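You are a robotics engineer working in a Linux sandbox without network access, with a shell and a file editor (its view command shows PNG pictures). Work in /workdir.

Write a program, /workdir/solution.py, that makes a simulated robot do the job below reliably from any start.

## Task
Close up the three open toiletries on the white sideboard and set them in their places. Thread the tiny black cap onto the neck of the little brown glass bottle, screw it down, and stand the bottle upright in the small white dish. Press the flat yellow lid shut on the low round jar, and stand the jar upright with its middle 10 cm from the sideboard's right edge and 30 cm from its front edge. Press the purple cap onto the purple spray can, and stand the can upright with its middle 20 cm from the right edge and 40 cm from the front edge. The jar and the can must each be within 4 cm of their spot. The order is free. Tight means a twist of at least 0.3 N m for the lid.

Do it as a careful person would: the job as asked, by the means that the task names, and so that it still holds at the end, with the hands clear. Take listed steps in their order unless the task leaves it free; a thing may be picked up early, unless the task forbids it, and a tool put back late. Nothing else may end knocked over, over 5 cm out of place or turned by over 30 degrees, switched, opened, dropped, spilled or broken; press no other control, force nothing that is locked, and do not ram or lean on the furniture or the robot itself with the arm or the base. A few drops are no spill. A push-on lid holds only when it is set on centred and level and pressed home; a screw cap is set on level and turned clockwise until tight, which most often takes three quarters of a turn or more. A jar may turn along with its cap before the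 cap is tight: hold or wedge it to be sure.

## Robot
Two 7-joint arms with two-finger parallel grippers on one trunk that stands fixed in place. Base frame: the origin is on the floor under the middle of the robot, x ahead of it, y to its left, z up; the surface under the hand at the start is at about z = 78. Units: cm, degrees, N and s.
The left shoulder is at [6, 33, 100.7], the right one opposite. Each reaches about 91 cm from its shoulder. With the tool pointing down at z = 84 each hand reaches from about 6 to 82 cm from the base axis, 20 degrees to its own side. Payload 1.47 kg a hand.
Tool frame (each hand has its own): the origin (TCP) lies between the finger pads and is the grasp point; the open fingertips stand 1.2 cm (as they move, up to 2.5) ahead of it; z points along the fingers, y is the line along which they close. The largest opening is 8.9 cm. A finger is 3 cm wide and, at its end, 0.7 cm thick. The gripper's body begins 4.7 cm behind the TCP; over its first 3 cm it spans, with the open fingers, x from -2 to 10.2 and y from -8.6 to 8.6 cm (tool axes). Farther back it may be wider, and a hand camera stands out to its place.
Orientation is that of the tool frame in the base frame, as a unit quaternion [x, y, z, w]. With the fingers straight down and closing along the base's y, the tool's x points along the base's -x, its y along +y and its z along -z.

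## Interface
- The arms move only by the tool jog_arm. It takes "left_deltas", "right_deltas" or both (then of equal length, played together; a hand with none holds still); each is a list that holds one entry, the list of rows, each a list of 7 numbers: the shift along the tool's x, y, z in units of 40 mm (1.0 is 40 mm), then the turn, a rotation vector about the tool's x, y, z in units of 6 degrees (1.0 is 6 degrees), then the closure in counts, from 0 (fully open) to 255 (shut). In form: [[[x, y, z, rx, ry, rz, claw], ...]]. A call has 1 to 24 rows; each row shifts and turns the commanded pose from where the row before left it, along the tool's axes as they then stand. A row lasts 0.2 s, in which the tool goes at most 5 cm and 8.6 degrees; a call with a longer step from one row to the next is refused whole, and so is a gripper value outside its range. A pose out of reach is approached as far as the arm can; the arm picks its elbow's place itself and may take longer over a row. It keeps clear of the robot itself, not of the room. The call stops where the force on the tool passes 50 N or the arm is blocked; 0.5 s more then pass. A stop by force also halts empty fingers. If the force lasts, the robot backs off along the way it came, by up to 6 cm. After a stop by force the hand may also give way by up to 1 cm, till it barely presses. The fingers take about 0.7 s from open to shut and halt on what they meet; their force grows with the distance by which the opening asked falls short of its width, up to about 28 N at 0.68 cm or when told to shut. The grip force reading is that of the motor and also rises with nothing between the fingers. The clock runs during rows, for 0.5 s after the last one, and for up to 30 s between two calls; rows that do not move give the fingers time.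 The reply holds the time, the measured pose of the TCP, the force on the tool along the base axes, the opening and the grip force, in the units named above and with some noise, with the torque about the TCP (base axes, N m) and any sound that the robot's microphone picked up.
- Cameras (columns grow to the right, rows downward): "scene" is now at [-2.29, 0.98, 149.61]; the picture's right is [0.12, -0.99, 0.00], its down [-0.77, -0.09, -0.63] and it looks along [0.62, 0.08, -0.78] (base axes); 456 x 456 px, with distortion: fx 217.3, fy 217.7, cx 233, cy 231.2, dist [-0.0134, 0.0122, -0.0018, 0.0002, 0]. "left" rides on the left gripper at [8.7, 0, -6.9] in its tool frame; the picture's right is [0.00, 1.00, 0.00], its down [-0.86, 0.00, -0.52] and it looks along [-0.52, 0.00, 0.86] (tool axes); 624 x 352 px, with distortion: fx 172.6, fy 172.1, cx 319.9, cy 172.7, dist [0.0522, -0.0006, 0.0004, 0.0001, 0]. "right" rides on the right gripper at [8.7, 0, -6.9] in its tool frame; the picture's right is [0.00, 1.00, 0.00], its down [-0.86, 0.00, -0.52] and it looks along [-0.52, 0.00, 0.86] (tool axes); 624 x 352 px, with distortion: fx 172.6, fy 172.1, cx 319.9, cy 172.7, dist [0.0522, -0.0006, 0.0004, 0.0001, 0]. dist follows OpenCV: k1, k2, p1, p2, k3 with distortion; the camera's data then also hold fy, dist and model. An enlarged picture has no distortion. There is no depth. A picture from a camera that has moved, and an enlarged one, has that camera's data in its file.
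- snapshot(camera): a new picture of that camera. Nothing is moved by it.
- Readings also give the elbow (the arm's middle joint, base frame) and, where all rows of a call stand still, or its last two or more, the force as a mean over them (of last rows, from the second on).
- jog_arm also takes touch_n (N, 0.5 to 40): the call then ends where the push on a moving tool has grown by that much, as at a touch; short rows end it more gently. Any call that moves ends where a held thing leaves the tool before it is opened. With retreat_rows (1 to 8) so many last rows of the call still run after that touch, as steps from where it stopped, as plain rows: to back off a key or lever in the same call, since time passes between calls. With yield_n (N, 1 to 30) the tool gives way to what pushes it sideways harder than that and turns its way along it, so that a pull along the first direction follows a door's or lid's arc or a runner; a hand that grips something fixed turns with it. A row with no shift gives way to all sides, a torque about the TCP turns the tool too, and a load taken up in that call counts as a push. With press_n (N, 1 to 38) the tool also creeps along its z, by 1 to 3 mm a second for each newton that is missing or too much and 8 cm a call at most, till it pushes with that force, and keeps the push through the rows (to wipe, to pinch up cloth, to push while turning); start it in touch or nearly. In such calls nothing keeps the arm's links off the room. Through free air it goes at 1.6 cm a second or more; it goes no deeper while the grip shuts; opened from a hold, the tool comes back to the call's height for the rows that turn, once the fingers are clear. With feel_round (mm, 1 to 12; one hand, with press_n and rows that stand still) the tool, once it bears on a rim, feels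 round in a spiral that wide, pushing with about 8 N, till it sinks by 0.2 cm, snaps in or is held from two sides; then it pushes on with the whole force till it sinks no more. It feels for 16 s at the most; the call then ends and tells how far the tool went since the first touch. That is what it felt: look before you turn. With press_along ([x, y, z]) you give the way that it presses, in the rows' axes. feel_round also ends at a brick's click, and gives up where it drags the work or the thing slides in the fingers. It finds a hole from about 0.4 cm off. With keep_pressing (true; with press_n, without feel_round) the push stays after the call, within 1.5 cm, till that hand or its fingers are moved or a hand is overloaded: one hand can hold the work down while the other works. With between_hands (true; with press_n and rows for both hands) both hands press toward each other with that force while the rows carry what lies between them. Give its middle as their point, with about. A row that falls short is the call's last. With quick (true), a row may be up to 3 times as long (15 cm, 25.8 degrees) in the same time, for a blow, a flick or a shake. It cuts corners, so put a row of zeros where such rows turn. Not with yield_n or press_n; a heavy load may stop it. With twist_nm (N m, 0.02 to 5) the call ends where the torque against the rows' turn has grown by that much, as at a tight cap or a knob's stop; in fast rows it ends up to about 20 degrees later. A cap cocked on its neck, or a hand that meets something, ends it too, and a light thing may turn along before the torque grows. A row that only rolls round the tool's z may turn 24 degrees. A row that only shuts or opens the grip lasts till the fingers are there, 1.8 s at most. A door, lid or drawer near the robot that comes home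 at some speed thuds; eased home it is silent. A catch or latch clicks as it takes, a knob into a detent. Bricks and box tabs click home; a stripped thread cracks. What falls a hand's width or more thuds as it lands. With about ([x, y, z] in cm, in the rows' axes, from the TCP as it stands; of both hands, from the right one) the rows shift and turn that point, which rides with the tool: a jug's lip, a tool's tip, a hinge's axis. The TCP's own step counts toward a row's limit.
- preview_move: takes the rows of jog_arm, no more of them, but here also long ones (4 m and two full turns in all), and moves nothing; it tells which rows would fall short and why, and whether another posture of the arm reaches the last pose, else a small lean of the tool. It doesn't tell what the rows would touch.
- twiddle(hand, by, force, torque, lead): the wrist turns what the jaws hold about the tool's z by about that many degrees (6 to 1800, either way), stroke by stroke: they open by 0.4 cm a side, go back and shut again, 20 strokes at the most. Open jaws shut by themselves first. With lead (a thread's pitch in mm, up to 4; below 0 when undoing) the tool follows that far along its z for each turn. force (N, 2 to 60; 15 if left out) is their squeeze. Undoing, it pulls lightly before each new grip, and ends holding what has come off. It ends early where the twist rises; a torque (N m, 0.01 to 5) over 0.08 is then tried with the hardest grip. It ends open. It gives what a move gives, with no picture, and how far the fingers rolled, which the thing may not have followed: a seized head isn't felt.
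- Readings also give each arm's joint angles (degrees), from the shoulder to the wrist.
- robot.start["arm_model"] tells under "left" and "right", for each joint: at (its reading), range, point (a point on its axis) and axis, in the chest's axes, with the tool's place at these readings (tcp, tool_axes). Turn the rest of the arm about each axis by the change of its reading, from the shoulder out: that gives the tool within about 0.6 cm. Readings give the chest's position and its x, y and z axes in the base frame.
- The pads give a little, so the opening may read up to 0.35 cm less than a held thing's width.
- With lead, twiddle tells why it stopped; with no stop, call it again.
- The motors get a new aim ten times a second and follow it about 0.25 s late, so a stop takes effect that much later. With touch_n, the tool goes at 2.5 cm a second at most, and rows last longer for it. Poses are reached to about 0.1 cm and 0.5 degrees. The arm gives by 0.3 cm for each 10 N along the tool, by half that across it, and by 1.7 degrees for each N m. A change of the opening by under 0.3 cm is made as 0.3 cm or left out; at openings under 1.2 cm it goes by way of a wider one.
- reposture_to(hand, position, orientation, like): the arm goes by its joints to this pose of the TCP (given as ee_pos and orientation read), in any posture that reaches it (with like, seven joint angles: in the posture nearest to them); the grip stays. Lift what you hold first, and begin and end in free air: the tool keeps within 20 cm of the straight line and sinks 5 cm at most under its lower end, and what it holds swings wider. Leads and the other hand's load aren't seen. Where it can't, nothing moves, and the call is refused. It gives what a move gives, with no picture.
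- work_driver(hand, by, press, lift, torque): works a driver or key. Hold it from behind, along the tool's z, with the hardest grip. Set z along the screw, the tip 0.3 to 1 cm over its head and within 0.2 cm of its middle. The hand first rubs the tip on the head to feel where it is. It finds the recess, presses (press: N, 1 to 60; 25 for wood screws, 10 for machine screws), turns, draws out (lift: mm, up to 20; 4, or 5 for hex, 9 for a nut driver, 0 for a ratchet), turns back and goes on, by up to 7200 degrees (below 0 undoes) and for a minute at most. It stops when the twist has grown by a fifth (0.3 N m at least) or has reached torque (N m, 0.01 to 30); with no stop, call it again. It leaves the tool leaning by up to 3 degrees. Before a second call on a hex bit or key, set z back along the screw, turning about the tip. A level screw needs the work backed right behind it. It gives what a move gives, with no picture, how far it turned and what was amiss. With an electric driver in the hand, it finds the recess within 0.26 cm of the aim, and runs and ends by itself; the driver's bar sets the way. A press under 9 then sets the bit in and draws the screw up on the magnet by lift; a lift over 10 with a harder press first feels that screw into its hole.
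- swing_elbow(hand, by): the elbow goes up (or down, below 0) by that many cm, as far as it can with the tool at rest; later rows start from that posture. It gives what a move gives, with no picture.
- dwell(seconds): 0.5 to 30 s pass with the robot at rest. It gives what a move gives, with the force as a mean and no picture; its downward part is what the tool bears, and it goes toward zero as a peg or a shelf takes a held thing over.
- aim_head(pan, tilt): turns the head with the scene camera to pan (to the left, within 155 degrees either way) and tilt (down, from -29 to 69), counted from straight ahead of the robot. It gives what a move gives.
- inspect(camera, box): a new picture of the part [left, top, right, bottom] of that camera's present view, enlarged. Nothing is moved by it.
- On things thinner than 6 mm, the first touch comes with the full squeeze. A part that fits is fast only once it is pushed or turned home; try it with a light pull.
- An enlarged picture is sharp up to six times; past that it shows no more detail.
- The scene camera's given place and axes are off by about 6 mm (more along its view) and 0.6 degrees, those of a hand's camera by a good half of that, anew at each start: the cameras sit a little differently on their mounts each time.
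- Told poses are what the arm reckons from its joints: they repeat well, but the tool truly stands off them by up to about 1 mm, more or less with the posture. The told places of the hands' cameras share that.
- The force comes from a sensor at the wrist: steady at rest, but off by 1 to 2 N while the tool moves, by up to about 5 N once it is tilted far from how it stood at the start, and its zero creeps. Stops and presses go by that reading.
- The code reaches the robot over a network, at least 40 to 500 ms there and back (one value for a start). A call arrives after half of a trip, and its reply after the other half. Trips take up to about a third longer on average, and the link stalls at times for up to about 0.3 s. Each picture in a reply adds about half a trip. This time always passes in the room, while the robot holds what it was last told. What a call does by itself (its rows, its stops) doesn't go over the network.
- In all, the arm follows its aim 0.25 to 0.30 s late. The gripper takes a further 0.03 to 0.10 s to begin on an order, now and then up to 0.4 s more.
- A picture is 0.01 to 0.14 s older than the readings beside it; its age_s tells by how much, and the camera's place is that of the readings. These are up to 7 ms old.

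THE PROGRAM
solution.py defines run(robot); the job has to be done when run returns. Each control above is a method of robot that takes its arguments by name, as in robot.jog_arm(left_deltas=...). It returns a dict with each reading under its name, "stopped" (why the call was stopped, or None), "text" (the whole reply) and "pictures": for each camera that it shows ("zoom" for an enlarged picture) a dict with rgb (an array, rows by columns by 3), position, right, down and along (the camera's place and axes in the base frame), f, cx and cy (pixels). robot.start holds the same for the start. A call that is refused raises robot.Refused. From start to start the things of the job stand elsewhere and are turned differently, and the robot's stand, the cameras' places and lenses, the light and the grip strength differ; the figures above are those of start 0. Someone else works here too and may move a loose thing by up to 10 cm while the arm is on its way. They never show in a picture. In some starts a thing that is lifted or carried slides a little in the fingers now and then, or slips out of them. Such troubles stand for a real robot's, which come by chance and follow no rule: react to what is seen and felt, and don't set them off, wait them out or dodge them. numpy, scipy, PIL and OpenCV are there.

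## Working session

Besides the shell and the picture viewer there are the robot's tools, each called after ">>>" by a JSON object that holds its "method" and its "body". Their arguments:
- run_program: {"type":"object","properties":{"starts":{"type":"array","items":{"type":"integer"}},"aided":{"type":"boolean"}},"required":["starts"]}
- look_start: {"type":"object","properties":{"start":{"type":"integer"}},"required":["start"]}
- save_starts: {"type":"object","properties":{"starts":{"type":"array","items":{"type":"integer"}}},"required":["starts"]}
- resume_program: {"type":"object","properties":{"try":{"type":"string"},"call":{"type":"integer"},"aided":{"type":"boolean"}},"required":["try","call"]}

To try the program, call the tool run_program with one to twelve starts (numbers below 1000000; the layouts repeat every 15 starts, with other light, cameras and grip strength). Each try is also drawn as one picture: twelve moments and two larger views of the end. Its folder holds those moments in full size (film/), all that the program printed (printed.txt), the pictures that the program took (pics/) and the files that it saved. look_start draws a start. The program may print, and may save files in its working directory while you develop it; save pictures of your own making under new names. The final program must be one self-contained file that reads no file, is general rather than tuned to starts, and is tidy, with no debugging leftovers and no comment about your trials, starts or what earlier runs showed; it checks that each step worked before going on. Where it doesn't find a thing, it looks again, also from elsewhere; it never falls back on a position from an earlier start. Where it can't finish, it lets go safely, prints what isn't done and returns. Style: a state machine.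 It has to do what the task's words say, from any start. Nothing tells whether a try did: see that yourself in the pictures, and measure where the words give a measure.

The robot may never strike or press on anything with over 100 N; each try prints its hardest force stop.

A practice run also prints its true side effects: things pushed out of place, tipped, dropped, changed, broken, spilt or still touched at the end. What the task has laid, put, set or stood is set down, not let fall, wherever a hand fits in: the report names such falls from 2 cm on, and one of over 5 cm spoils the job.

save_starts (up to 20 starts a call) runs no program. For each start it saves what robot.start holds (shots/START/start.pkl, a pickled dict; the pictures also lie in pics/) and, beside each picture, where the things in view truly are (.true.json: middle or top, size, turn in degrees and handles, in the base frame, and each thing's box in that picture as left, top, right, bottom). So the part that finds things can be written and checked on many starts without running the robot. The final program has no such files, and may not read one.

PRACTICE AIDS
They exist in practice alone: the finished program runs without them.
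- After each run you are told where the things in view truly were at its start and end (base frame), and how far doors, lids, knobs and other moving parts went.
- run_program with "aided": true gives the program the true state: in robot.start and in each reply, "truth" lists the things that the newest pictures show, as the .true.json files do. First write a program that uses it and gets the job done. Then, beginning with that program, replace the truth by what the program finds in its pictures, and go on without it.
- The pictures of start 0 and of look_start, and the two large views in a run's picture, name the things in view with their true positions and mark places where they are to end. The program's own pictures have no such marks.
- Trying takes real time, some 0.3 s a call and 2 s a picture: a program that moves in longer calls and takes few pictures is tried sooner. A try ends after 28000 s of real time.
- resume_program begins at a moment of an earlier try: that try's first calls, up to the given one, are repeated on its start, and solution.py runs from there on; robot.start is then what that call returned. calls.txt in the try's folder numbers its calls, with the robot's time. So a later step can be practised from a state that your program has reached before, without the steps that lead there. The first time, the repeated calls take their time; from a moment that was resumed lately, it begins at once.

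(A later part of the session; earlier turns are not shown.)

```bash
cd /workdir; ls; ls dev dev/parts; wc -l solution.py; cat dev/build.sh; cat dev/t_plan.py
```

```text
__pycache__
dev
mont.py
pics
runs
shots
solution.py
start0
summ.py
view
dev:
build.sh
e1.py
e10.py
e11.py
e12.py
e13.py
e14.py
e15.py
e16.py
e17.py
e18.py
e19.py
e2.py
e20.py
e21.py
e3.py
e4.py
e5.py
e6.py
e7.py
e8.py
e9.py
ed.py
grid.py
jl.py
jt.py
kin.py
lg.sh
lib0.py
lint.py
looks0.py
mounts.pkl
par.sh
parts
parts_truth
parts_v1
parts_v2
sol_v2.py
summ.py
t_anch.py
t_cal.py
t_diff.py
t_edge.py
t_false.py
t_glob.py
t_h.py
t_heat.py
t_hold.py
t_hold2.py
t_kin.py
t_kin2.py
t_lie.py
t_loc.py
t_loose.py
t_mouth.py
t_mouth2.py
t_mouth3.py
t_moved.py
t_neck.py
t_off.py
t_over.py
t_pale.py
t_pk.py
t_plan.py
t_pose.py
t_purp.py
t_purp2.py
t_rel.py
t_show.py
t_sight.py
t_slide.py
t_survey.py
t_top.py
t_tune.py
t_v.py
tile.py
tile2.py
vlib.py
wind.py
x2.sh
xb.sh

dev/parts:
i1.py
i2.py
i3.py
i4.py
i5.py
i5a.py
i6.py
i7.py
i8.py
p0_head.py
p1_things.py
p2_arm.py
p3a_vision.py
p3b_looks.py
p3c_eyes.py
p4_plan.py
p5_job.py
p6_debug.py
p7_debug.py
x1.py
x2.py
x3.py
x4.py
x5.py
x_base.py
1661 solution.py
#!/bin/bash
cd /workdir/dev/parts
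CORE="p0_head.py p1_things.py p2_arm.py p3a_vision.py p3b_looks.py p3c_eyes.py p4_plan.py p5_job.py"
case $1 in
 debug) cat $CORE p6_debug.py p7_debug.py $2 > /workdir/solution.py;;
 final) cat $CORE > /workdir/solution.py;;
esac
python -m py_compile /workdir/solution.py && wc -l /workdir/solution.py
import sys,time,json,pickle
sys.path.insert(0,'/workdir'); from solution import *
class Rb: pass
def load(s):
    r=Rb(); r.start=pickle.load(open(f'/workdir/shots/{s}/start.pkl','rb')); T={}
    for c in ['scene','right','left']:
        for t in json.load(open(f'/workdir/shots/{s}/pics/000_{c}.true.json'))['things']:
            if 'size' not in t: continue
            n=t['name']; n={2.4:'black cap',4.8:'purple cap',7.2:'yellow lid'}[t['size'][0]] if n=='lid' else n.split()[-1]
            T[n]=t
    link=Link(r); arms=[Arm(link,'left'),Arm(link,'right')]
    things={n:Thing(n,np.array(T[n]['centre'][:2]),lost=False) for n in SEARCH_ORDER}
    corner=things['yellow lid'].xy-[11.2,20]
    clutter=np.array([[corner[0]+a,corner[1]+b,3,82.8] for a in np.arange(27,49,3) for b in (64,78.6)])
    return arms,things,Board(corner,np.array([1.,0])),clutter
def play(arms,things,board,clutter):
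    out=[]; t0=time.time()
    for i in range(16):
        P=Planner(arms,things,board,clutter); pend=[c for c in P.containers if not c.placed]
        if not pend: break
        st=P.next_step(pend)
        if not st: out.append('STUCK '+str({c.name:c.xy.round().tolist() for c in pend})); break
        t=st.thing; out.append(f"{t.name.split()[0][:3]}{'+' if st.onto else ''}{st.arm.side[0].upper()}{st.take.tilt:.0f}".replace('L0','L').replace('R0','R'))
        if st.onto: st.onto.closed=st.onto.fast=True; continue
        if not t.upright:
            out[-1]+='turn' if st.turn_to is not None else 'fetch'
            st.arm.held_way=np.array(t.axis)@st.take.axes*[1,0,1]; st.arm.pose=replace(st.put,tilt=st.put.tilt if st.turn_to is None else st.turn_to); t.axis=st.arm.held_axis()
        t.xy=st.target[:2]
        if t.name not in LID_OF or not t.fast or np.linalg.norm(P.place_of(t)-st.target)>2: out[-1]+=f">{t.xy[0]:.0f},{t.xy[1]:.0f}"
    return '%.0fs '%(time.time()-t0)+' '.join(out)
if __name__=='__main__':
    for s in range(15): print(s,play(*load(s)),flush=True)
```

```bash
cd /workdir; cat dev/parts/p0_head.py dev/parts/p1_things.py dev/parts/p2_arm.py
```

```text
"""Closes the bottle, the jar and the spray can on the sideboard and stands them in their places.

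A state machine (class Job) picks the next step that can be done, looks at the thing again just before
touching it, and checks every step by sight, sound or feel.  Units: cm, degrees, N; base frame.
"""
import contextlib
import enum
import functools
import itertools
import math
from dataclasses import dataclass, replace

import cv2
import numpy as np
from scipy import optimize
from scipy.spatial.transform import Rotation

TOP = 78.0                  # height of the sideboard's top
TRAVEL_Z = TOP + 22.0       # an empty hand at this height clears everything on it
SPOTS = {"jar": (30.0, 10.0), "can": (40.0, 20.0)}      # from the front edge, from the right edge
LID_OF = {"jar": "yellow lid", "can": "purple cap", "bottle": "black cap"}
UPRIGHT, UPSIDE_DOWN = (0.0, 0.0, 1.0), (0.0, 0.0, -1.0)
UP = np.array(UPRIGHT)


class Trouble(Exception):
    """A step did not go as expected."""


# ---------------------------------------------------------------------------------------------- things

@dataclass(frozen=True)
class Shape:
    """A round thing standing upright."""
    radius: float
    height: float
    width: float            # between the pads, where it is gripped
    grip: float             # height of the fingertips over its foot when it is gripped from above

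    def outline(self, foot, margin=0.0):
        angles = np.linspace(0, 2 * np.pi, 16, endpoint=False)
        ring = (self.radius + margin) * np.stack([np.cos(angles), np.sin(angles), 0 * angles], 1)
        return foot + np.vstack([ring, ring + self.height * UP])

    def on_its_side(self):
        """The upright cylinder that encloses the thing when it lies."""
        return Shape(math.hypot(self.radius, self.height / 2), 2 * self.radius, self.width, 0.3)


SHAPES = {
    "yellow lid": Shape(3.6, 1.0, 7.2, 0.15),
    "purple cap": Shape(2.4, 4.3, 4.7, 1.0),
    "black cap": Shape(1.2, 1.8, 2.35, 0.25),
    "jar": Shape(3.2, 4.9, 6.4, 2.2),
    "can": Shape(2.4, 15.4, 4.8, 9.8),
    "bottle": Shape(1.6, 8.0, 3.15, 2.6),
    "dish": Shape(5.5, 2.4, 11.0, 0.0),
    "closed jar": Shape(3.6, 5.3, 7.2, 2.6),
    "closed can": Shape(2.4, 16.6, 4.8, 10.8),
    "closed bottle": Shape(1.6, 8.4, 3.15, 2.8),
}
SEAT = {"jar": 4.3, "can": 12.3, "bottle": 6.6}     # height of the lid's lower edge when it is home
DISH_FLOOR = 0.8


@dataclass(eq=False)
class Thing:
    name: str
    xy: np.ndarray = None       # where its middle was last seen or put
    foot: float = TOP
    axis: tuple = UPRIGHT       # the way from its own foot to its top
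    lost: bool = True
    doubtful: bool = False      # it may have toppled
    closed: bool = False        # of a container: its lid is on it,
    ajar: float = 0.0           # this far above its seat,
    fast: bool = False          # the lid is pressed home or screwed tight,
    placed: bool = False        # and it stands in its place
    setbacks: int = 0           # steps with it that went wrong

    @property
    def kind(self):
        return "closed " + self.name if self.closed else self.name

    @property
    def upright(self):
        return self.axis[2] > 0.5

    @property
    def lying(self):
        return abs(self.axis[2]) < 0.5

    @property
    def bearing(self):
        """Where the top of a lying thing points."""
        return math.degrees(math.atan2(self.axis[1], self.axis[0]))

    @property
    def shape(self):
        return SHAPES[self.kind].on_its_side() if self.lying else SHAPES[self.kind]

    @property
    def base(self):
        return np.array([*self.xy, self.foot])

    @property
    def middle(self):
        return self.base + self.shape.height / 2 * UP


def level(bearing):
    """The axis of a thing that lies with its top toward this bearing."""
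    return math.cos(math.radians(bearing)), math.sin(math.radians(bearing)), 0.0


def separate(things):
    """All things but the lids that are on their containers."""
    used = [lid for name, lid in LID_OF.items() if things[name].closed]
    return [thing for name, thing in things.items() if name not in used]


@dataclass
class Board:
    """The sideboard's top."""
    corner: np.ndarray          # the front right one
    inward: np.ndarray          # from the front edge to the back
    depth: float = 66.0

    @property
    def axes(self):
        return np.array([self.inward, [-self.inward[1], self.inward[0]]])

    def spot(self, from_front, from_right):
        return self.corner + np.array([from_front, from_right]) @ self.axes

    def local(self, xy):
        return (np.asarray(xy) - self.corner) @ self.axes.T


# ------------------------------------------------------------------------------------------------ arms

FULL_OPENING = 8.87
SHUT = 255


@dataclass(frozen=True)
class Pose:
    """A tool pose: fingers down, leant by tilt about their closing line, then turned by yaw about z."""
    pos: np.ndarray
    yaw: float
    tilt: float = 0.0

    @property
    def axes(self):
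        cy, sy, ct, st = (f(math.radians(a)) for a in (self.yaw, self.tilt) for f in (math.cos, math.sin))
        return np.array([[-cy * ct, -sy, cy * st], [-sy * ct, cy, sy * st], [-st, 0.0, -ct]])

    def moved(self, shift):
        return replace(self, pos=self.pos + shift)

    def at_height(self, z):
        return replace(self, pos=np.array([*self.pos[:2], z]))

    def bringing(self, held_at, point):
        """The pose, turned like this one, that brings held_at (in tool axes) to the point."""
        return replace(self, pos=point - self.axes @ held_at)

    def rows_to(self, other, step, turn):
        """How many rows of this step and turn lead to the other pose."""
        swing = math.hypot(other.yaw - self.yaw, other.tilt - self.tilt)
        return max(np.linalg.norm(other.pos - self.pos) / step, swing / turn)

    def toward(self, other, share):
        return Pose(*(a + (b - a) * share for a, b in
                      ((self.pos, other.pos), (self.yaw, other.yaw), (self.tilt, other.tilt))))


def tip_reach(opening):
    """How far the fingertips stand ahead of the TCP."""
    return float(np.interp(opening, [0, 1.9, 3.3, 4.7, 6.1, 7.5, 8.87], [2.45, 2.54, 2.48, 2.36, 2.09, 1.73, 1.21]))


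def box_points(xs, ys, zs):
    grid = [np.linspace(a, b, max(2, math.ceil((b - a) / 1.5) + 1)) for a, b in (xs, ys, zs)]
    points = np.array(list(itertools.product(*grid)))
    return points[np.any((points == points.min(0)) | (points == points.max(0)), axis=1)]


PALM = box_points((-2.4, 2.4), (-5.4, 5.4), (-8.0, -4.8))
HAND_BODY = np.vstack([box_points((-2.9, 2.9), (-5.4, 5.4), (-8.0, -4.6)),
                       box_points((-3.8, 3.8), (-5.2, 5.2), (-14.5, -9.5)),
                       box_points((-3.8, 3.8), (-4.5, 4.5), (-28.0, -16.0))[::3],
                       box_points((-5.4, -4.0), (-2.0, 2.0), (-11.6, -7.4)),
                       box_points((7.4, 11.1), (-1.4, 1.4), (-9.4, -5.8)),
                       box_points((4.5, 6.5), (-0.5, 0.5), (-11.0, -9.0))])


@functools.cache
def finger_points(opening):
    inner, tip, knee = opening / 2, tip_reach(opening), 5.6 + 0.34 * opening
    finger = np.vstack([box_points((-1.5, 1.5), (inner, inner + 0.7), (tip - 1.3, tip)),
                        box_points((-1.5, 1.5), (inner, inner + 1.5), (tip - 5.5, tip - 1.3)),
                        [(x, inner + 1.5 + s * (knee - inner - 1.5), tip - 3.3 - s * 3.6)
                         for x in (-1.2, 1.2) for s in (0.33, 0.67, 1.0)]])
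    return finger, finger * [1, -1, 1]


class Link:
    """The robot, with its newest readings and the sounds heard since they were last cleared."""

    def __init__(self, robot):
        self.robot = robot
        self.reading = robot.start
        self.heard = ""

    def call(self, control, **arguments):
        try:
            reply = getattr(self.robot, control)(**arguments)
        except self.robot.Refused as refusal:
            raise Trouble(f"{control} was refused: {refusal}") from None
        if "left_ee_pos" in reply:
            self.reading = reply
        self.heard += " " + str(reply.get("heard", ""))
        return reply


class Arm:
    """One arm.  Keeps the pose last commanded, since jog_arm takes steps from there."""

    WRIST_BACK, WRIST_OFFSET, LONGEST = 24.7, 7.6, 64.0
    PLAIN_POSTURE = [0.0, -39.0, 0.0, 127.0, 0.0, 91.0, 0.0]
    WOUND_UP = 80.0             # beyond this angle the first joint tends to run on into its stop

    def __init__(self, link, side):
        self.link, self.side = link, side
        self.sign = 1 if side == "left" else -1
        start = link.robot.start
        self.shoulder = np.array(start["chest position"]) + start["arm_model"][side]["point"][0]
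        self.claw = 0
        self.held = None            # the Thing in the fingers
        self.held_at = None         # the middle of its foot and
        self.held_way = None        # its axis, both in tool axes,
        self.held_tilt = 0.0        # and the tilt at which that foot is level
        self.aim_pos, self.aim_axes = self.measured()
        self.pose = Pose(self.aim_pos, 0.0)
        self.adopt_reading()
        spin = self.read("joint angles")[6] + 180
        self.pose = replace(self.pose, yaw=self.pose.yaw + 360 * round(
            (self.bearing(self.aim_pos) + self.sign * spin - self.pose.yaw) / 360))

    def read(self, name):
        return self.link.reading[f"{self.side}_{name}"]

    def measured(self):
        return np.array(self.read("ee_pos"), float), Rotation.from_quat(self.read("orientation")).as_matrix()

    def solids(self):
        """The fingers and the palm, each as a cloud of points."""
        pos, axes = self.measured()
        return [pos + part @ axes.T for part in (*finger_points(round(self.read("opening") + 0.4, 1)), PALM)]

    def held_foot(self):
        pos, axes = self.measured()
        return pos + axes @ self.held_at

    def held_axis(self):
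        x, y, z = self.pose.axes @ self.held_way
        return level(math.degrees(math.atan2(y, x))) if abs(z) < 0.5 else UPRIGHT if z > 0 else UPSIDE_DOWN

    def adopt_reading(self):
        """Takes the measured pose for the commanded one, as the robot does after a stop."""
        self.aim_pos, self.aim_axes = self.measured()
        axes = self.aim_axes
        yaw = math.degrees(math.atan2(-axes[0, 1], axes[1, 1]))
        yaw += 360 * round((self.pose.yaw - yaw) / 360)
        self.pose = Pose(self.aim_pos, yaw, math.degrees(math.atan2(-axes[2, 0], -axes[2, 2])))

    def bearing(self, pos):
        return math.degrees(math.atan2(pos[1] - self.shoulder[1], pos[0] - self.shoulder[0]))

    def pose_at(self, pos, spin, tilt=0.0):
        """The pose whose last joint is spin degrees from where the camera faces the arm's own shoulder."""
        return Pose(np.array(pos, float), self.bearing(pos) + self.sign * spin, tilt)

    def wrist(self, pose):
        """Where the forearm ends when the tool has this pose."""
        along = pose.axes[:, 2]
        back = pose.pos - self.WRIST_BACK * along
        inward = self.shoulder - back - (self.shoulder - back) @ along * along
        return back + self.WRIST_OFFSET * inward / np.linalg.norm(inward)

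    def stretch(self, pose):
        return float(np.linalg.norm(self.wrist(pose) - self.shoulder))

    def reaches(self, pose):
        """With the hand leant far, an arm that is folded tight swings its elbow out and runs into a stop."""
        return (24.0 if pose.tilt > -30.0 else 30.0) < self.stretch(pose) < self.LONGEST

    def within_reach(self, pose):
        """The pose, drawn toward the shoulder as far as it has to be."""
        while self.stretch(pose) > self.LONGEST - 2.0:
            pose = pose.moved(0.02 * (self.shoulder - pose.pos) * [1, 1, 0])
        return pose

    def jog(self, rows, **options):
        return self.link.call("jog_arm", **{f"{self.side}_deltas": [rows]}, **options)

    def move(self, *path, step=4.0, turn=8.0, patience=12, **options):
        """Goes through the poses in straight lines.  True if a stop that was asked for ended the move.

        Where the arm falls short it goes on slowly, which gives the elbow time to find another place."""
        poses = []
        for last, pose in zip((self.pose, *path), path):
            count = math.ceil(last.rows_to(pose, step, turn) - 1e-3)
            poses += [last.toward(pose, (i + 1) / count) for i in range(count)]
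        for first in range(0, len(poses), 24):
            part = poses[first:first + 24]
            stopped = self.jog(self.rows_through(part), **options)["stopped"]
            self.pose, self.aim_pos, self.aim_axes = part[-1], part[-1].pos, part[-1].axes
            astray = self.astray()
            if stopped or astray:
                self.pose = part[len(part) // 2]
                self.adopt_reading()
            self.check_hold()
            if stopped and "asked" in stopped:
                return True
            if stopped or astray and not patience:
                raise Trouble(f"the {self.side} arm did not get there: {stopped or 'it fell short'}")
            if astray:
                nearest = first + int(np.argmin([self.pose.rows_to(pose, step, turn) for pose in part]))
                return self.move(*poses[nearest:], step=min(step, 0.6), turn=2.0, patience=patience - 1, **options)
        return False

    def rows_through(self, poses):
        rows, pos, axes = [], self.aim_pos, self.aim_axes
        for pose in poses:
            spin = Rotation.from_matrix(axes.T @ pose.axes).as_rotvec(degrees=True)
            rows.append([*(axes.T @ (pose.pos - pos) / 4.0).tolist(), *(spin / 6.0).tolist(), self.claw])
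            pos, axes = pose.pos, pose.axes
        return rows

    def astray(self):
        """Whether the tool is farther from its commanded pose than the arm gives under its load."""
        pos, axes = self.measured()
        return (np.linalg.norm(pos - self.aim_pos) > 1.0 + 0.05 * np.linalg.norm(self.read("wrist_force"))
                or math.degrees(Rotation.from_matrix(axes.T @ self.aim_axes).magnitude())
                > 4.0 + 2.0 * np.linalg.norm(self.read("ft_torque")))

    def settle(self, pose):
        """Goes to a pose in free air, and makes up for what it missed."""
        self.move(pose, step=2.0)
        if np.linalg.norm(self.measured()[0] - pose.pos) > 0.05:
            self.adopt_reading()
            self.move(pose)

    def rise(self, by):
        self.move(self.pose.moved(by * UP), step=2.0)

    def feel_round(self, force):
        self.jog([[0.0] * 6 + [self.claw]] * 3, press_n=force, feel_round=3)
        self.adopt_reading()
        self.check_hold()

    def load(self):
        """The downward force on the tool at rest; only its changes mean anything."""
        self.jog([[0.0] * 6 + [self.claw]] * 5)
        return -self.read("mean force")[2]

    def set_claw(self, claw):
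        self.claw = claw
        self.jog([[0.0] * 6 + [claw]])

    def open_to(self, opening):
        self.held = None
        self.set_claw(int(np.clip(round(SHUT * (1 - opening / FULL_OPENING)), 0, SHUT)))

    def grip(self, thing):
        self.set_claw(SHUT)
        if abs(self.read("opening") - thing.shape.width) > 0.35:
            raise Trouble(f"the fingers closed to {self.read('opening')} cm on the {thing.name}")
        self.note_held(thing, thing.base)

    def note_held(self, thing, foot):
        """The pads centre the thing between them and bring it into line."""
        pos, axes = self.measured()
        self.held_at, self.held_way = np.array([foot - pos, thing.axis]) @ axes * [1, 0, 1]
        self.held, self.held_tilt = thing, self.pose.tilt

    def check_hold(self):
        if self.held and self.read("opening") < self.held.shape.width / 2:
            thing, self.held = self.held, None
            thing.xy, thing.lost, thing.doubtful = self.held_foot()[:2], True, True
            raise Trouble(f"the {thing.name} left the fingers")

    def travel(self, goal):
        """Up, across and down.  The hand turns at the end that is nearer its shoulder."""
        here = self.pose.at_height(max(self.pose.pos[2], TRAVEL_Z))
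        there = goal.at_height(max(goal.pos[2], TRAVEL_Z))
        nearer = np.linalg.norm(here.pos - self.shoulder) < np.linalg.norm(there.pos - self.shoulder)
        middle = here.toward(there, 0.3 if nearer else 0.7)
        turned = there if nearer else here
        self.move(here, replace(turned, pos=middle.pos), there)
        if abs(self.read("joint angles")[0]) > self.WOUND_UP:
            self.straighten()
        self.move(there, goal)

    def park(self):
        """Goes out of the way, and into the plain posture if the elbow has wandered."""
        rest = self.pose_at(self.shoulder + [27.0, 6.0 * self.sign, 10.0], 180.0, self.held_tilt if self.held else 0.0)
        rest = rest.moved(self.WRIST_BACK * rest.axes[:, 2] * [1, 1, 0])
        if np.linalg.norm(self.pose.pos - rest.pos) > 2:
            self.travel(rest)
        if np.abs(np.array(self.read("joint angles")) - self.PLAIN_POSTURE).max() > 20:
            self.straighten()

    def straighten(self):
        """An arm with an empty hand goes into the plain posture, well above the things, if there is a way."""
        if not self.held:
            self.move(self.within_reach(self.pose.at_height(max(self.pose.pos[2], TRAVEL_Z + 6.0))))
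            with contextlib.suppress(Trouble):
                self.reposture(self.pose, self.PLAIN_POSTURE[:6] + [self.read("joint angles")[6]])

    def reposture(self, pose, joints):
        self.link.call("reposture_to", hand=self.side, position=pose.pos.tolist(), like=joints,
                       orientation=Rotation.from_matrix(pose.axes).as_quat().tolist())
        self.pose = pose
        self.adopt_reading()

    def raise_elbow(self):
        if self.read("elbow")[2] < self.shoulder[2] + 12.0:
            self.link.call("swing_elbow", hand=self.side, by=20.0)
```

```bash
cd /workdir; cat dev/parts/p4_plan.py
```

```text
# -------------------------------------------------------------------------------------------- planning

HOLD_YAW, HOLD_TILT, HOLD_HEIGHT, HOLD_AHEAD = 90.0, -80.0, 4.5, 1.2    # the hand that steadies the bottle
HOLD_POSTURE = [15.0, 25.0, 0.0, 120.0, 95.0, 80.0, -150.0]             # its joints, with the elbow high
SCREW_YAW, SCREW_STROKE = -268.0, 56.0      # the screwing hand keeps its flat side to that hand's camera
WAITING = {"jar": (-5.5, 2.0), "can": (-4.0, 1.5), "bottle": (10.0, -4.0)}      # of a lid: aside, over the rim


def gap_to(points, cylinders, enough=3.0):
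    """The least distance from the points to upright cylinders (rows of x, y, radius, top), up to enough."""
    low, high = points.min(0) - enough, points.max(0) + enough
    x, y, radius, top = cylinders.T
    near = (x + radius > low[0]) & (x - radius < high[0]) & (y + radius > low[1]) & (y - radius < high[1])
    x, y, radius, top = cylinders[near & (top > low[2])].T
    points = points[points[:, 2] < top.max(initial=0.0) + enough]
    aside = np.hypot(points[:, :1] - x, points[:, 1:2] - y) - radius
    return float(np.maximum(aside, points[:, 2:] - top).min(initial=enough))


@contextlib.contextmanager
def supposing(thing, **changes):
    """Lets a plan be tried with the thing somewhere else."""
    truly = {name: getattr(thing, name) for name in changes}
    vars(thing).update(changes)
    try:
        yield
    finally:
        vars(thing).update(truly)


def opening_for(thing):
    return min(FULL_OPENING, thing.shape.width + 2.4)


def grip_pose(arm, thing, xy, foot, spin, tilt):
    """The tool pose that has the thing between the middles of the pads."""
    tip = tip_reach(thing.shape.width)
    pose = arm.pose_at([*xy, foot + thing.shape.grip + 1.5], spin, tilt)
    return pose.moved(-(tip - 1.5) * pose.axes[:, 2])


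def holding_pose(xy):
    pose = Pose(np.array([*xy, TOP + HOLD_HEIGHT]), HOLD_YAW, HOLD_TILT)
    return pose.moved(-HOLD_AHEAD * pose.axes[:, 2] * [1, 1, 0])


@dataclass
class Step:
    """A thing is taken up and set down, or put on its container; or a lid that is on is made fast."""
    thing: Thing
    arm: Arm
    take: Pose
    put: Pose
    target: np.ndarray          # where the thing's foot is to go
    onto: Thing = None          # the container that is to be closed; the thing itself if its lid is on
    turn_to: float = None       # the tilt to which the hand turns a toppled thing before it sets it down

    def goal(self, held_at):
        """Where the carrying ends: over the target, or beside the container, so that this is in view."""
        if not self.onto:
            return self.put.bringing(held_at, self.target + (3.0 if self.target[2] == TOP else 5.0) * UP)
        aside, over = WAITING[self.onto.name]
        rim = self.onto.base + self.onto.shape.height * UP
        return self.put.bringing(held_at, rim + over * UP + aside * self.put.axes[:, 0])


class Planner:
    """Chooses hands, grips, spots and routes that keep clear of everything else."""

    LEAST_GAP, GOOD_GAP = 0.8, 2.5
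    SPINS = range(45, 316, 15)
    TILTS = (0.0, -15.0, -25.0, -35.0, -45.0, -55.0, -62.0)
    QUARTER_TURNS = ((25.0, -65.0), (-65.0, 25.0))      # from tilt to tilt

    def __init__(self, arms, things, board, clutter):
        self.arms, self.things, self.board, self.clutter = arms, things, board, clutter
        self.dish = things["dish"]
        self.containers = [things[name] for name in ("can", "jar", "bottle")]
        for thing in things.values():
            in_dish = not (thing.lost or self.dish.lost) and 0 < np.linalg.norm(thing.xy - self.dish.xy) < 3.0
            thing.foot = TOP + DISH_FLOOR * in_dish
        for container in self.containers:
            place = self.place_of(container)
            container.placed = (container.fast and container.upright and not container.lost and place is not None and
                                np.linalg.norm(container.xy - place[:2]) < (2.8 if container.name in SPOTS else 1.8))

    def cylinders(self, *but):
        rows = [[*t.xy, t.shape.radius, t.foot + t.shape.height] for t in separate(self.things)
                if not t.lost and t not in but]
        return np.vstack([np.reshape(rows, (-1, 4)), self.clutter])

    def hand_gap(self, arm, pose, opening, cylinders):
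        """The room round the hand and the forearm at this pose."""
        hand = pose.pos + np.vstack([HAND_BODY, *finger_points(opening)]) @ pose.axes.T
        to_wall = self.board.depth - self.board.local(hand[:, :2])[:, 0].max()
        wrist = arm.wrist(pose)
        forearm = wrist + np.linspace(0, 0.6, 12)[:, None] * (arm.shoulder - wrist)
        return min(gap_to(hand, cylinders), gap_to(forearm, cylinders, 9.0) - 6.0, to_wall)

    def room_at(self, xy, thing, *but):
        radius = thing.shape.radius
        return gap_to(np.array([[*xy, TOP]]), self.cylinders(thing, *but), radius + 5.0) - radius

    def best_pose(self, arm, thing, poses, *but):
        """(merit, pose) of the best of these poses, given by their spins, for holding the thing; or None."""
        cylinders = self.cylinders(thing, *but)
        liked = (180, 240, 120)[thing.setbacks % 3]     # after a setback, the hand comes from another side
        found = []
        for spin, pose in poses.items():
            if arm.reaches(pose) and arm.reaches(pose.at_height(TRAVEL_Z)):
                gap = self.hand_gap(arm, pose, opening_for(thing), cylinders)
                strain = max(arm.stretch(pose), arm.stretch(pose.at_height(TRAVEL_Z)), 60.0) - 60.0
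                if gap >= self.LEAST_GAP:
                    found.append((min(gap, self.GOOD_GAP) - abs(spin - liked) / 200 - strain / 4, pose))
        return max(found, key=lambda f: f[0], default=None)

    def best_grip(self, arm, thing, xy, foot, tilt, *but):
        poses = {spin: grip_pose(arm, thing, xy, foot, spin, tilt) for spin in self.SPINS}
        return self.best_pose(arm, thing, poses, *but)

    def toppled_grip(self, arm, thing, tilt, from_top):
        """(merit, pose) for taking a toppled thing by its middle, leant toward its top or its foot; or None."""
        lean = math.radians(abs(tilt))
        depth = min((thing.shape.height / 2 - 0.2 - 1.5 * math.sin(lean)) / math.cos(lean), 1.5)
        if depth <= 0 or lean > 0.7 and SHAPES[thing.kind].height > 12.0:       # the palm would meet a long thing
            return None
        yaw = thing.bearing + (180.0 if (tilt > 0) == from_top else 0.0)
        in_line = np.clip(arm.sign * (yaw - arm.bearing(thing.xy)) % 360, 20.0, 340.0)      # as the wrist allows
        held_at = np.array([0.0, 0.0, tip_reach(thing.shape.width) - depth])
        poses = {spin: arm.pose_at(thing.middle, spin, tilt).bringing(held_at, thing.middle)
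                 for spin in ([in_line] if thing.lying else self.SPINS)}
        return self.best_pose(arm, thing, poses)

    def turning_steps(self, arm, thing, take, tilt, spins):
        """Steps that carry a toppled thing to a spot where the hand has room to swing to this tilt."""
        cylinders, held_at = self.cylinders(thing), (thing.middle - take.pos) @ take.axes
        for xy, spin in itertools.product(self.free_spots(thing), spins):
            middle = np.array([*xy, thing.middle[2]])
            swing = [arm.pose_at(middle, spin, lean).bringing(held_at, middle)
                     for lean in np.linspace(take.tilt, tilt, 4)]
            if all(arm.reaches(pose) and arm.reaches(pose.at_height(TRAVEL_Z))
                   and self.hand_gap(arm, pose, opening_for(thing), cylinders) > 2.0 for pose in swing):
                yield Step(thing, arm, take, swing[0], np.array([*xy, TOP]), turn_to=tilt)

    def turn_over(self, thing):
        """The step that gives a toppled thing a quarter turn, from its top onto its side or onto its foot; or None."""
        found = []
        for arm, (first, last) in itertools.product(self.arms, self.QUARTER_TURNS):
            take = self.toppled_grip(arm, thing, first, True)
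            steps = self.turning_steps(arm, thing, take[1], last, (180, 150, 210)) if take else []
            step = next(filter(self.passable, steps), None)
            if step:
                found.append((take[0] + first / 100 - abs(step.put.yaw - step.take.yaw) / 200, step))
        return max(found, key=lambda f: f[0], default=(0, None))[1]

    def fetch(self, thing):
        """The step that lays a lying thing where and how a hand can take it to stand it up, or None."""
        for tilt, arm, from_top in itertools.product(self.TILTS[:4], self.arms, (False, True)):
            take = thing.lying and self.toppled_grip(arm, thing, tilt, from_top)
            for step in self.turning_steps(arm, thing, take[1], tilt, (120, 240, 90, 270)) if take else []:
                axis = level(thing.bearing + step.put.yaw - step.take.yaw)
                with supposing(thing, xy=step.target[:2], axis=axis):
                    grips = [self.toppled_grip(hand, thing, self.QUARTER_TURNS[0][0], True) for hand in self.arms]
                if any(grip and grip[0] > 1.5 for grip in grips) and self.passable(step):
                    return replace(step, turn_to=None)
        return None

    def transfer(self, thing, target, *but, onto=None, arms=None):
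        """The best step that takes the thing to the target, or None."""
        found = []
        for arm in arms or self.arms:
            for tilt in (0.0,) if onto else self.TILTS:
                put = self.best_grip(arm, thing, target[:2], target[2], tilt, *but)
                take = put and self.best_grip(arm, thing, thing.xy, thing.foot, tilt)
                if take:
                    found.append((take[0] + put[0] + tilt / 30 - arm.stretch(put[1]) / 100,
                                  Step(thing, arm, take[1], put[1], np.array(target), onto)))
        return max(found, key=lambda f: f[0], default=(0, None))[1]

    def close(self, container):
        """The step that puts the lid on, or makes it fast where it is on already; or None."""
        lid = self.things[LID_OF[container.name]]
        seat = container.base + SEAT[container.name] * UP
        if lid.lost and not container.closed:
            return None
        if container.name != "bottle" and container.closed:
            step = self.transfer(replace(lid, xy=container.xy, foot=seat[2]), seat, container, onto=container)
            return step and replace(step, thing=container)
        if container.name != "bottle":
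            return self.transfer(lid, seat, container, onto=container)
        if not self.can_screw_at(container.xy):
            return None
        right = self.arms[1]
        put = replace(grip_pose(right, lid, container.xy, seat[2], 0.0, 0.0), yaw=SCREW_YAW)
        if container.closed:
            return Step(container, right, put, put, container.base, container)
        step = self.transfer(lid, seat, container, onto=container, arms=[right])
        return step and replace(step, put=put)

    def can_screw_at(self, xy):
        """Whether both hands have room at a bottle standing here."""
        bottle, cap = self.things["bottle"], self.things["black cap"]
        from_front = self.board.local(xy)[0]
        if not (42.0 <= xy[0] <= 58.0 and -10.0 <= xy[1] <= 10.0 and from_front > 6.0):
            return False
        left, right = self.arms
        others = self.cylinders(bottle, cap)
        hold = holding_pose(xy)
        forearm = hold.pos + box_points((-14.0, 4.0), (18.0, 34.0), (5.0, 8.0))
        screws = [Pose(np.array([*xy, TOP + 9.0]), SCREW_YAW + s * SCREW_STROKE) for s in (-0.5, 0.0, 0.5)]
        return min(gap_to(forearm, others), self.hand_gap(left, hold, opening_for(bottle), others),
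                   *(self.hand_gap(right, pose, 3.5, others) for pose in screws)) > 1.5

    def place_of(self, container):
        if container.name in SPOTS:
            return np.array([*self.board.spot(*SPOTS[container.name]), TOP])
        return None if self.dish.lost else self.dish.base + DISH_FLOOR * UP

    def place(self, container):
        """The step that stands the container in its place, or None."""
        target = self.place_of(container)
        if container.name not in SPOTS:
            free = target is not None and self.room_at(target[:2], container, self.dish) > 1.0
            return self.transfer(container, target) if free else None
        for shift in ((0, 0), (-1.5, 0), (0, -1.5), (0, 1.5), (1.5, 0)):
            if self.room_at(target[:2] + shift, container) > 1.0:
                step = self.transfer(container, target + [*shift, 0])
                if step and not self.blocks_others(container, step.target[:2]):
                    return step
        return None

    def blocks_others(self, container, xy):
        """Whether the container, standing here, would leave the hands no room at another one's place."""
        loose = [t for t in self.things.values() if t not in (container, self.dish) and not t.placed]

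        def can_be_placed(other):
            target, closed = self.place_of(other), replace(other, closed=True)
            return target is None or any(self.best_grip(arm, closed, target[:2], target[2], tilt, *loose)
                                         for tilt in self.TILTS for arm in self.arms)

        with supposing(container, xy=xy):
            return not all(can_be_placed(other) for other in self.containers if other in loose)

    def free_spots(self, thing):
        """Where the thing could stand for a while, the near and roomy spots first."""
        places = [self.board.spot(*spot) for name, spot in SPOTS.items() if name != thing.name]
        spots = [self.board.spot(a, b) for a in np.arange(9.0, 40.0, 3.0) for b in np.arange(12.0, 64.0, 3.0)]
        spots = [xy for xy in spots
                 if self.room_at(xy, thing) > 1.5 and min(np.linalg.norm(xy - place) for place in places) > 12.0]
        return sorted(spots, key=lambda xy: np.linalg.norm(xy - thing.xy) - 6 * self.room_at(xy, thing))

    def shift(self, thing, useful):
        """A step that takes the thing to a free spot for which useful() then holds, or None."""
        home = thing.xy
        for xy in self.free_spots(thing) if self.transfer(thing, thing.base) else []:
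            with supposing(thing, xy=xy):
                good = np.linalg.norm(xy - home) > 2.0 and useful()
            step = good and self.passable(self.transfer(thing, [*xy, TOP]))
            if step:
                return step
        return None

    def put_down(self, arm):
        """The step that frees a hand of what it holds."""
        for xy in self.free_spots(arm.held):
            put = self.best_grip(arm, arm.held, xy, TOP, arm.pose.tilt)
            step = put and Step(arm.held, arm, arm.pose, put[1], np.array([*xy, TOP]))
            if step and self.route(step, arm.pose, arm.held_at):
                return step
        raise Trouble(f"there is no room to put the {arm.held.name} down")

    def passable(self, step):
        """The step if there is a way to carry its thing, else None."""
        if not step or step.onto is step.thing:
            return step
        return step if self.route(step, step.take, (step.thing.base - step.take.pos) @ step.take.axes) else None

    def advance(self, container):
        for thing in (container, self.things[LID_OF[container.name]])[:1 if container.closed else 2]:
            if not (thing.upright or thing.lost):
                return self.turn_over(thing) or self.fetch(thing)
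        return self.passable(self.place(container) if container.fast else self.close(container))

    def next_step(self, pending):
        """The next thing to do for one of these containers, else a move that makes room for it, else None."""
        for container in pending:
            step = self.advance(container)
            if step:
                return step
        loose = [t for t in separate(self.things) if not (t.lost or t.placed or t is self.dish)
                 and t.upright and t.closed == t.fast]
        for container in pending:
            own = (container.name, LID_OF[container.name])
            for thing in sorted(loose, key=lambda t: (t.name not in own, t.name not in LID_OF)):
                step = self.shift(thing, lambda: self.advance(container))
                if step:
                    return step
        return None

    def views(self, arm, thing, spin):
        """Poses from which to look at the thing: high up on either side of it, and as low as there is room."""
        over = arm.pose_at([*thing.xy, TRAVEL_Z], spin)
        aside = 12.0 * arm.pose_at(over.pos, 0.0).axes[:, 1]
        poses = [arm.within_reach(arm.pose_at(over.pos + side * aside, spin)) for side in (-1, 1)]
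        for z in TOP + np.array([6.0, 9.0, 13.0, 22.0]):
            low = arm.within_reach(over).at_height(z)
            if self.hand_gap(arm, low, FULL_OPENING, self.cylinders()) > 2.0:
                break
        return [*poses, low]

    def route(self, step, start, held_at):
        """Three legs (up, across, onto the goal) that carry the thing as low as there is room for, or None."""
        arm, thing, goal = step.arm, step.thing, step.goal(held_at)
        cylinders = self.cylinders(thing)
        spread = cylinders + [0, 0, thing.shape.radius + 0.7, 0.0 if thing.name in LID_OF.values() else 2.5]
        below = (start.axes @ held_at)[2]
        back = (start.pos - goal.pos) * [1, 1, 0]
        distance = max(np.linalg.norm(back), 1e-6)
        across = np.cross(back, UP) / distance
        margin = min(4.0, *(self.board.local((p.pos + p.axes @ held_at)[:2]).min() - 0.5 for p in (start, goal)))

        def clear(a, b):
            count = 2 + int(max(np.linalg.norm(b.pos - a.pos) / 2, abs(b.yaw - a.yaw) / 10))
            for share in np.linspace(0, 1, count):
                pose = a.toward(b, share)
                foot = pose.pos + pose.axes @ held_at
                if (self.board.local(foot[:2]).min() < margin or not arm.reaches(pose)
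                        or gap_to(foot[None], spread) < 0.3
                        or self.hand_gap(arm, pose, thing.shape.width, cylinders) < self.LEAST_GAP):
                    return False
            return True

        for height in (3.0, 6.5, 9.5, 18.0):
            z = max(max(TOP + height, thing.foot + 2.5) - below, min(start.pos[2], TRAVEL_Z))
            lifted, over = start.at_height(z), goal.at_height(max(z, goal.pos[2]))
            for short in (0.0, 3.0, 6.0, 9.0, 12.0):
                near = goal.at_height(z).moved(back * min(short / distance, 1.0))
                risen = near.at_height(over.pos[2])
                if not (clear(near, risen) and clear(risen, over)):
                    continue
                for aside in (0, 5, -5, 10, -10, 16, -16):
                    middle = lifted.toward(near, 0.5).moved(across * aside)
                    for via in (middle, replace(middle, yaw=lifted.yaw), replace(middle, yaw=near.yaw)):
                        if clear(lifted, via) and clear(via, near):
                            return [lifted], [via, near], [risen, over, goal]
        return None
```

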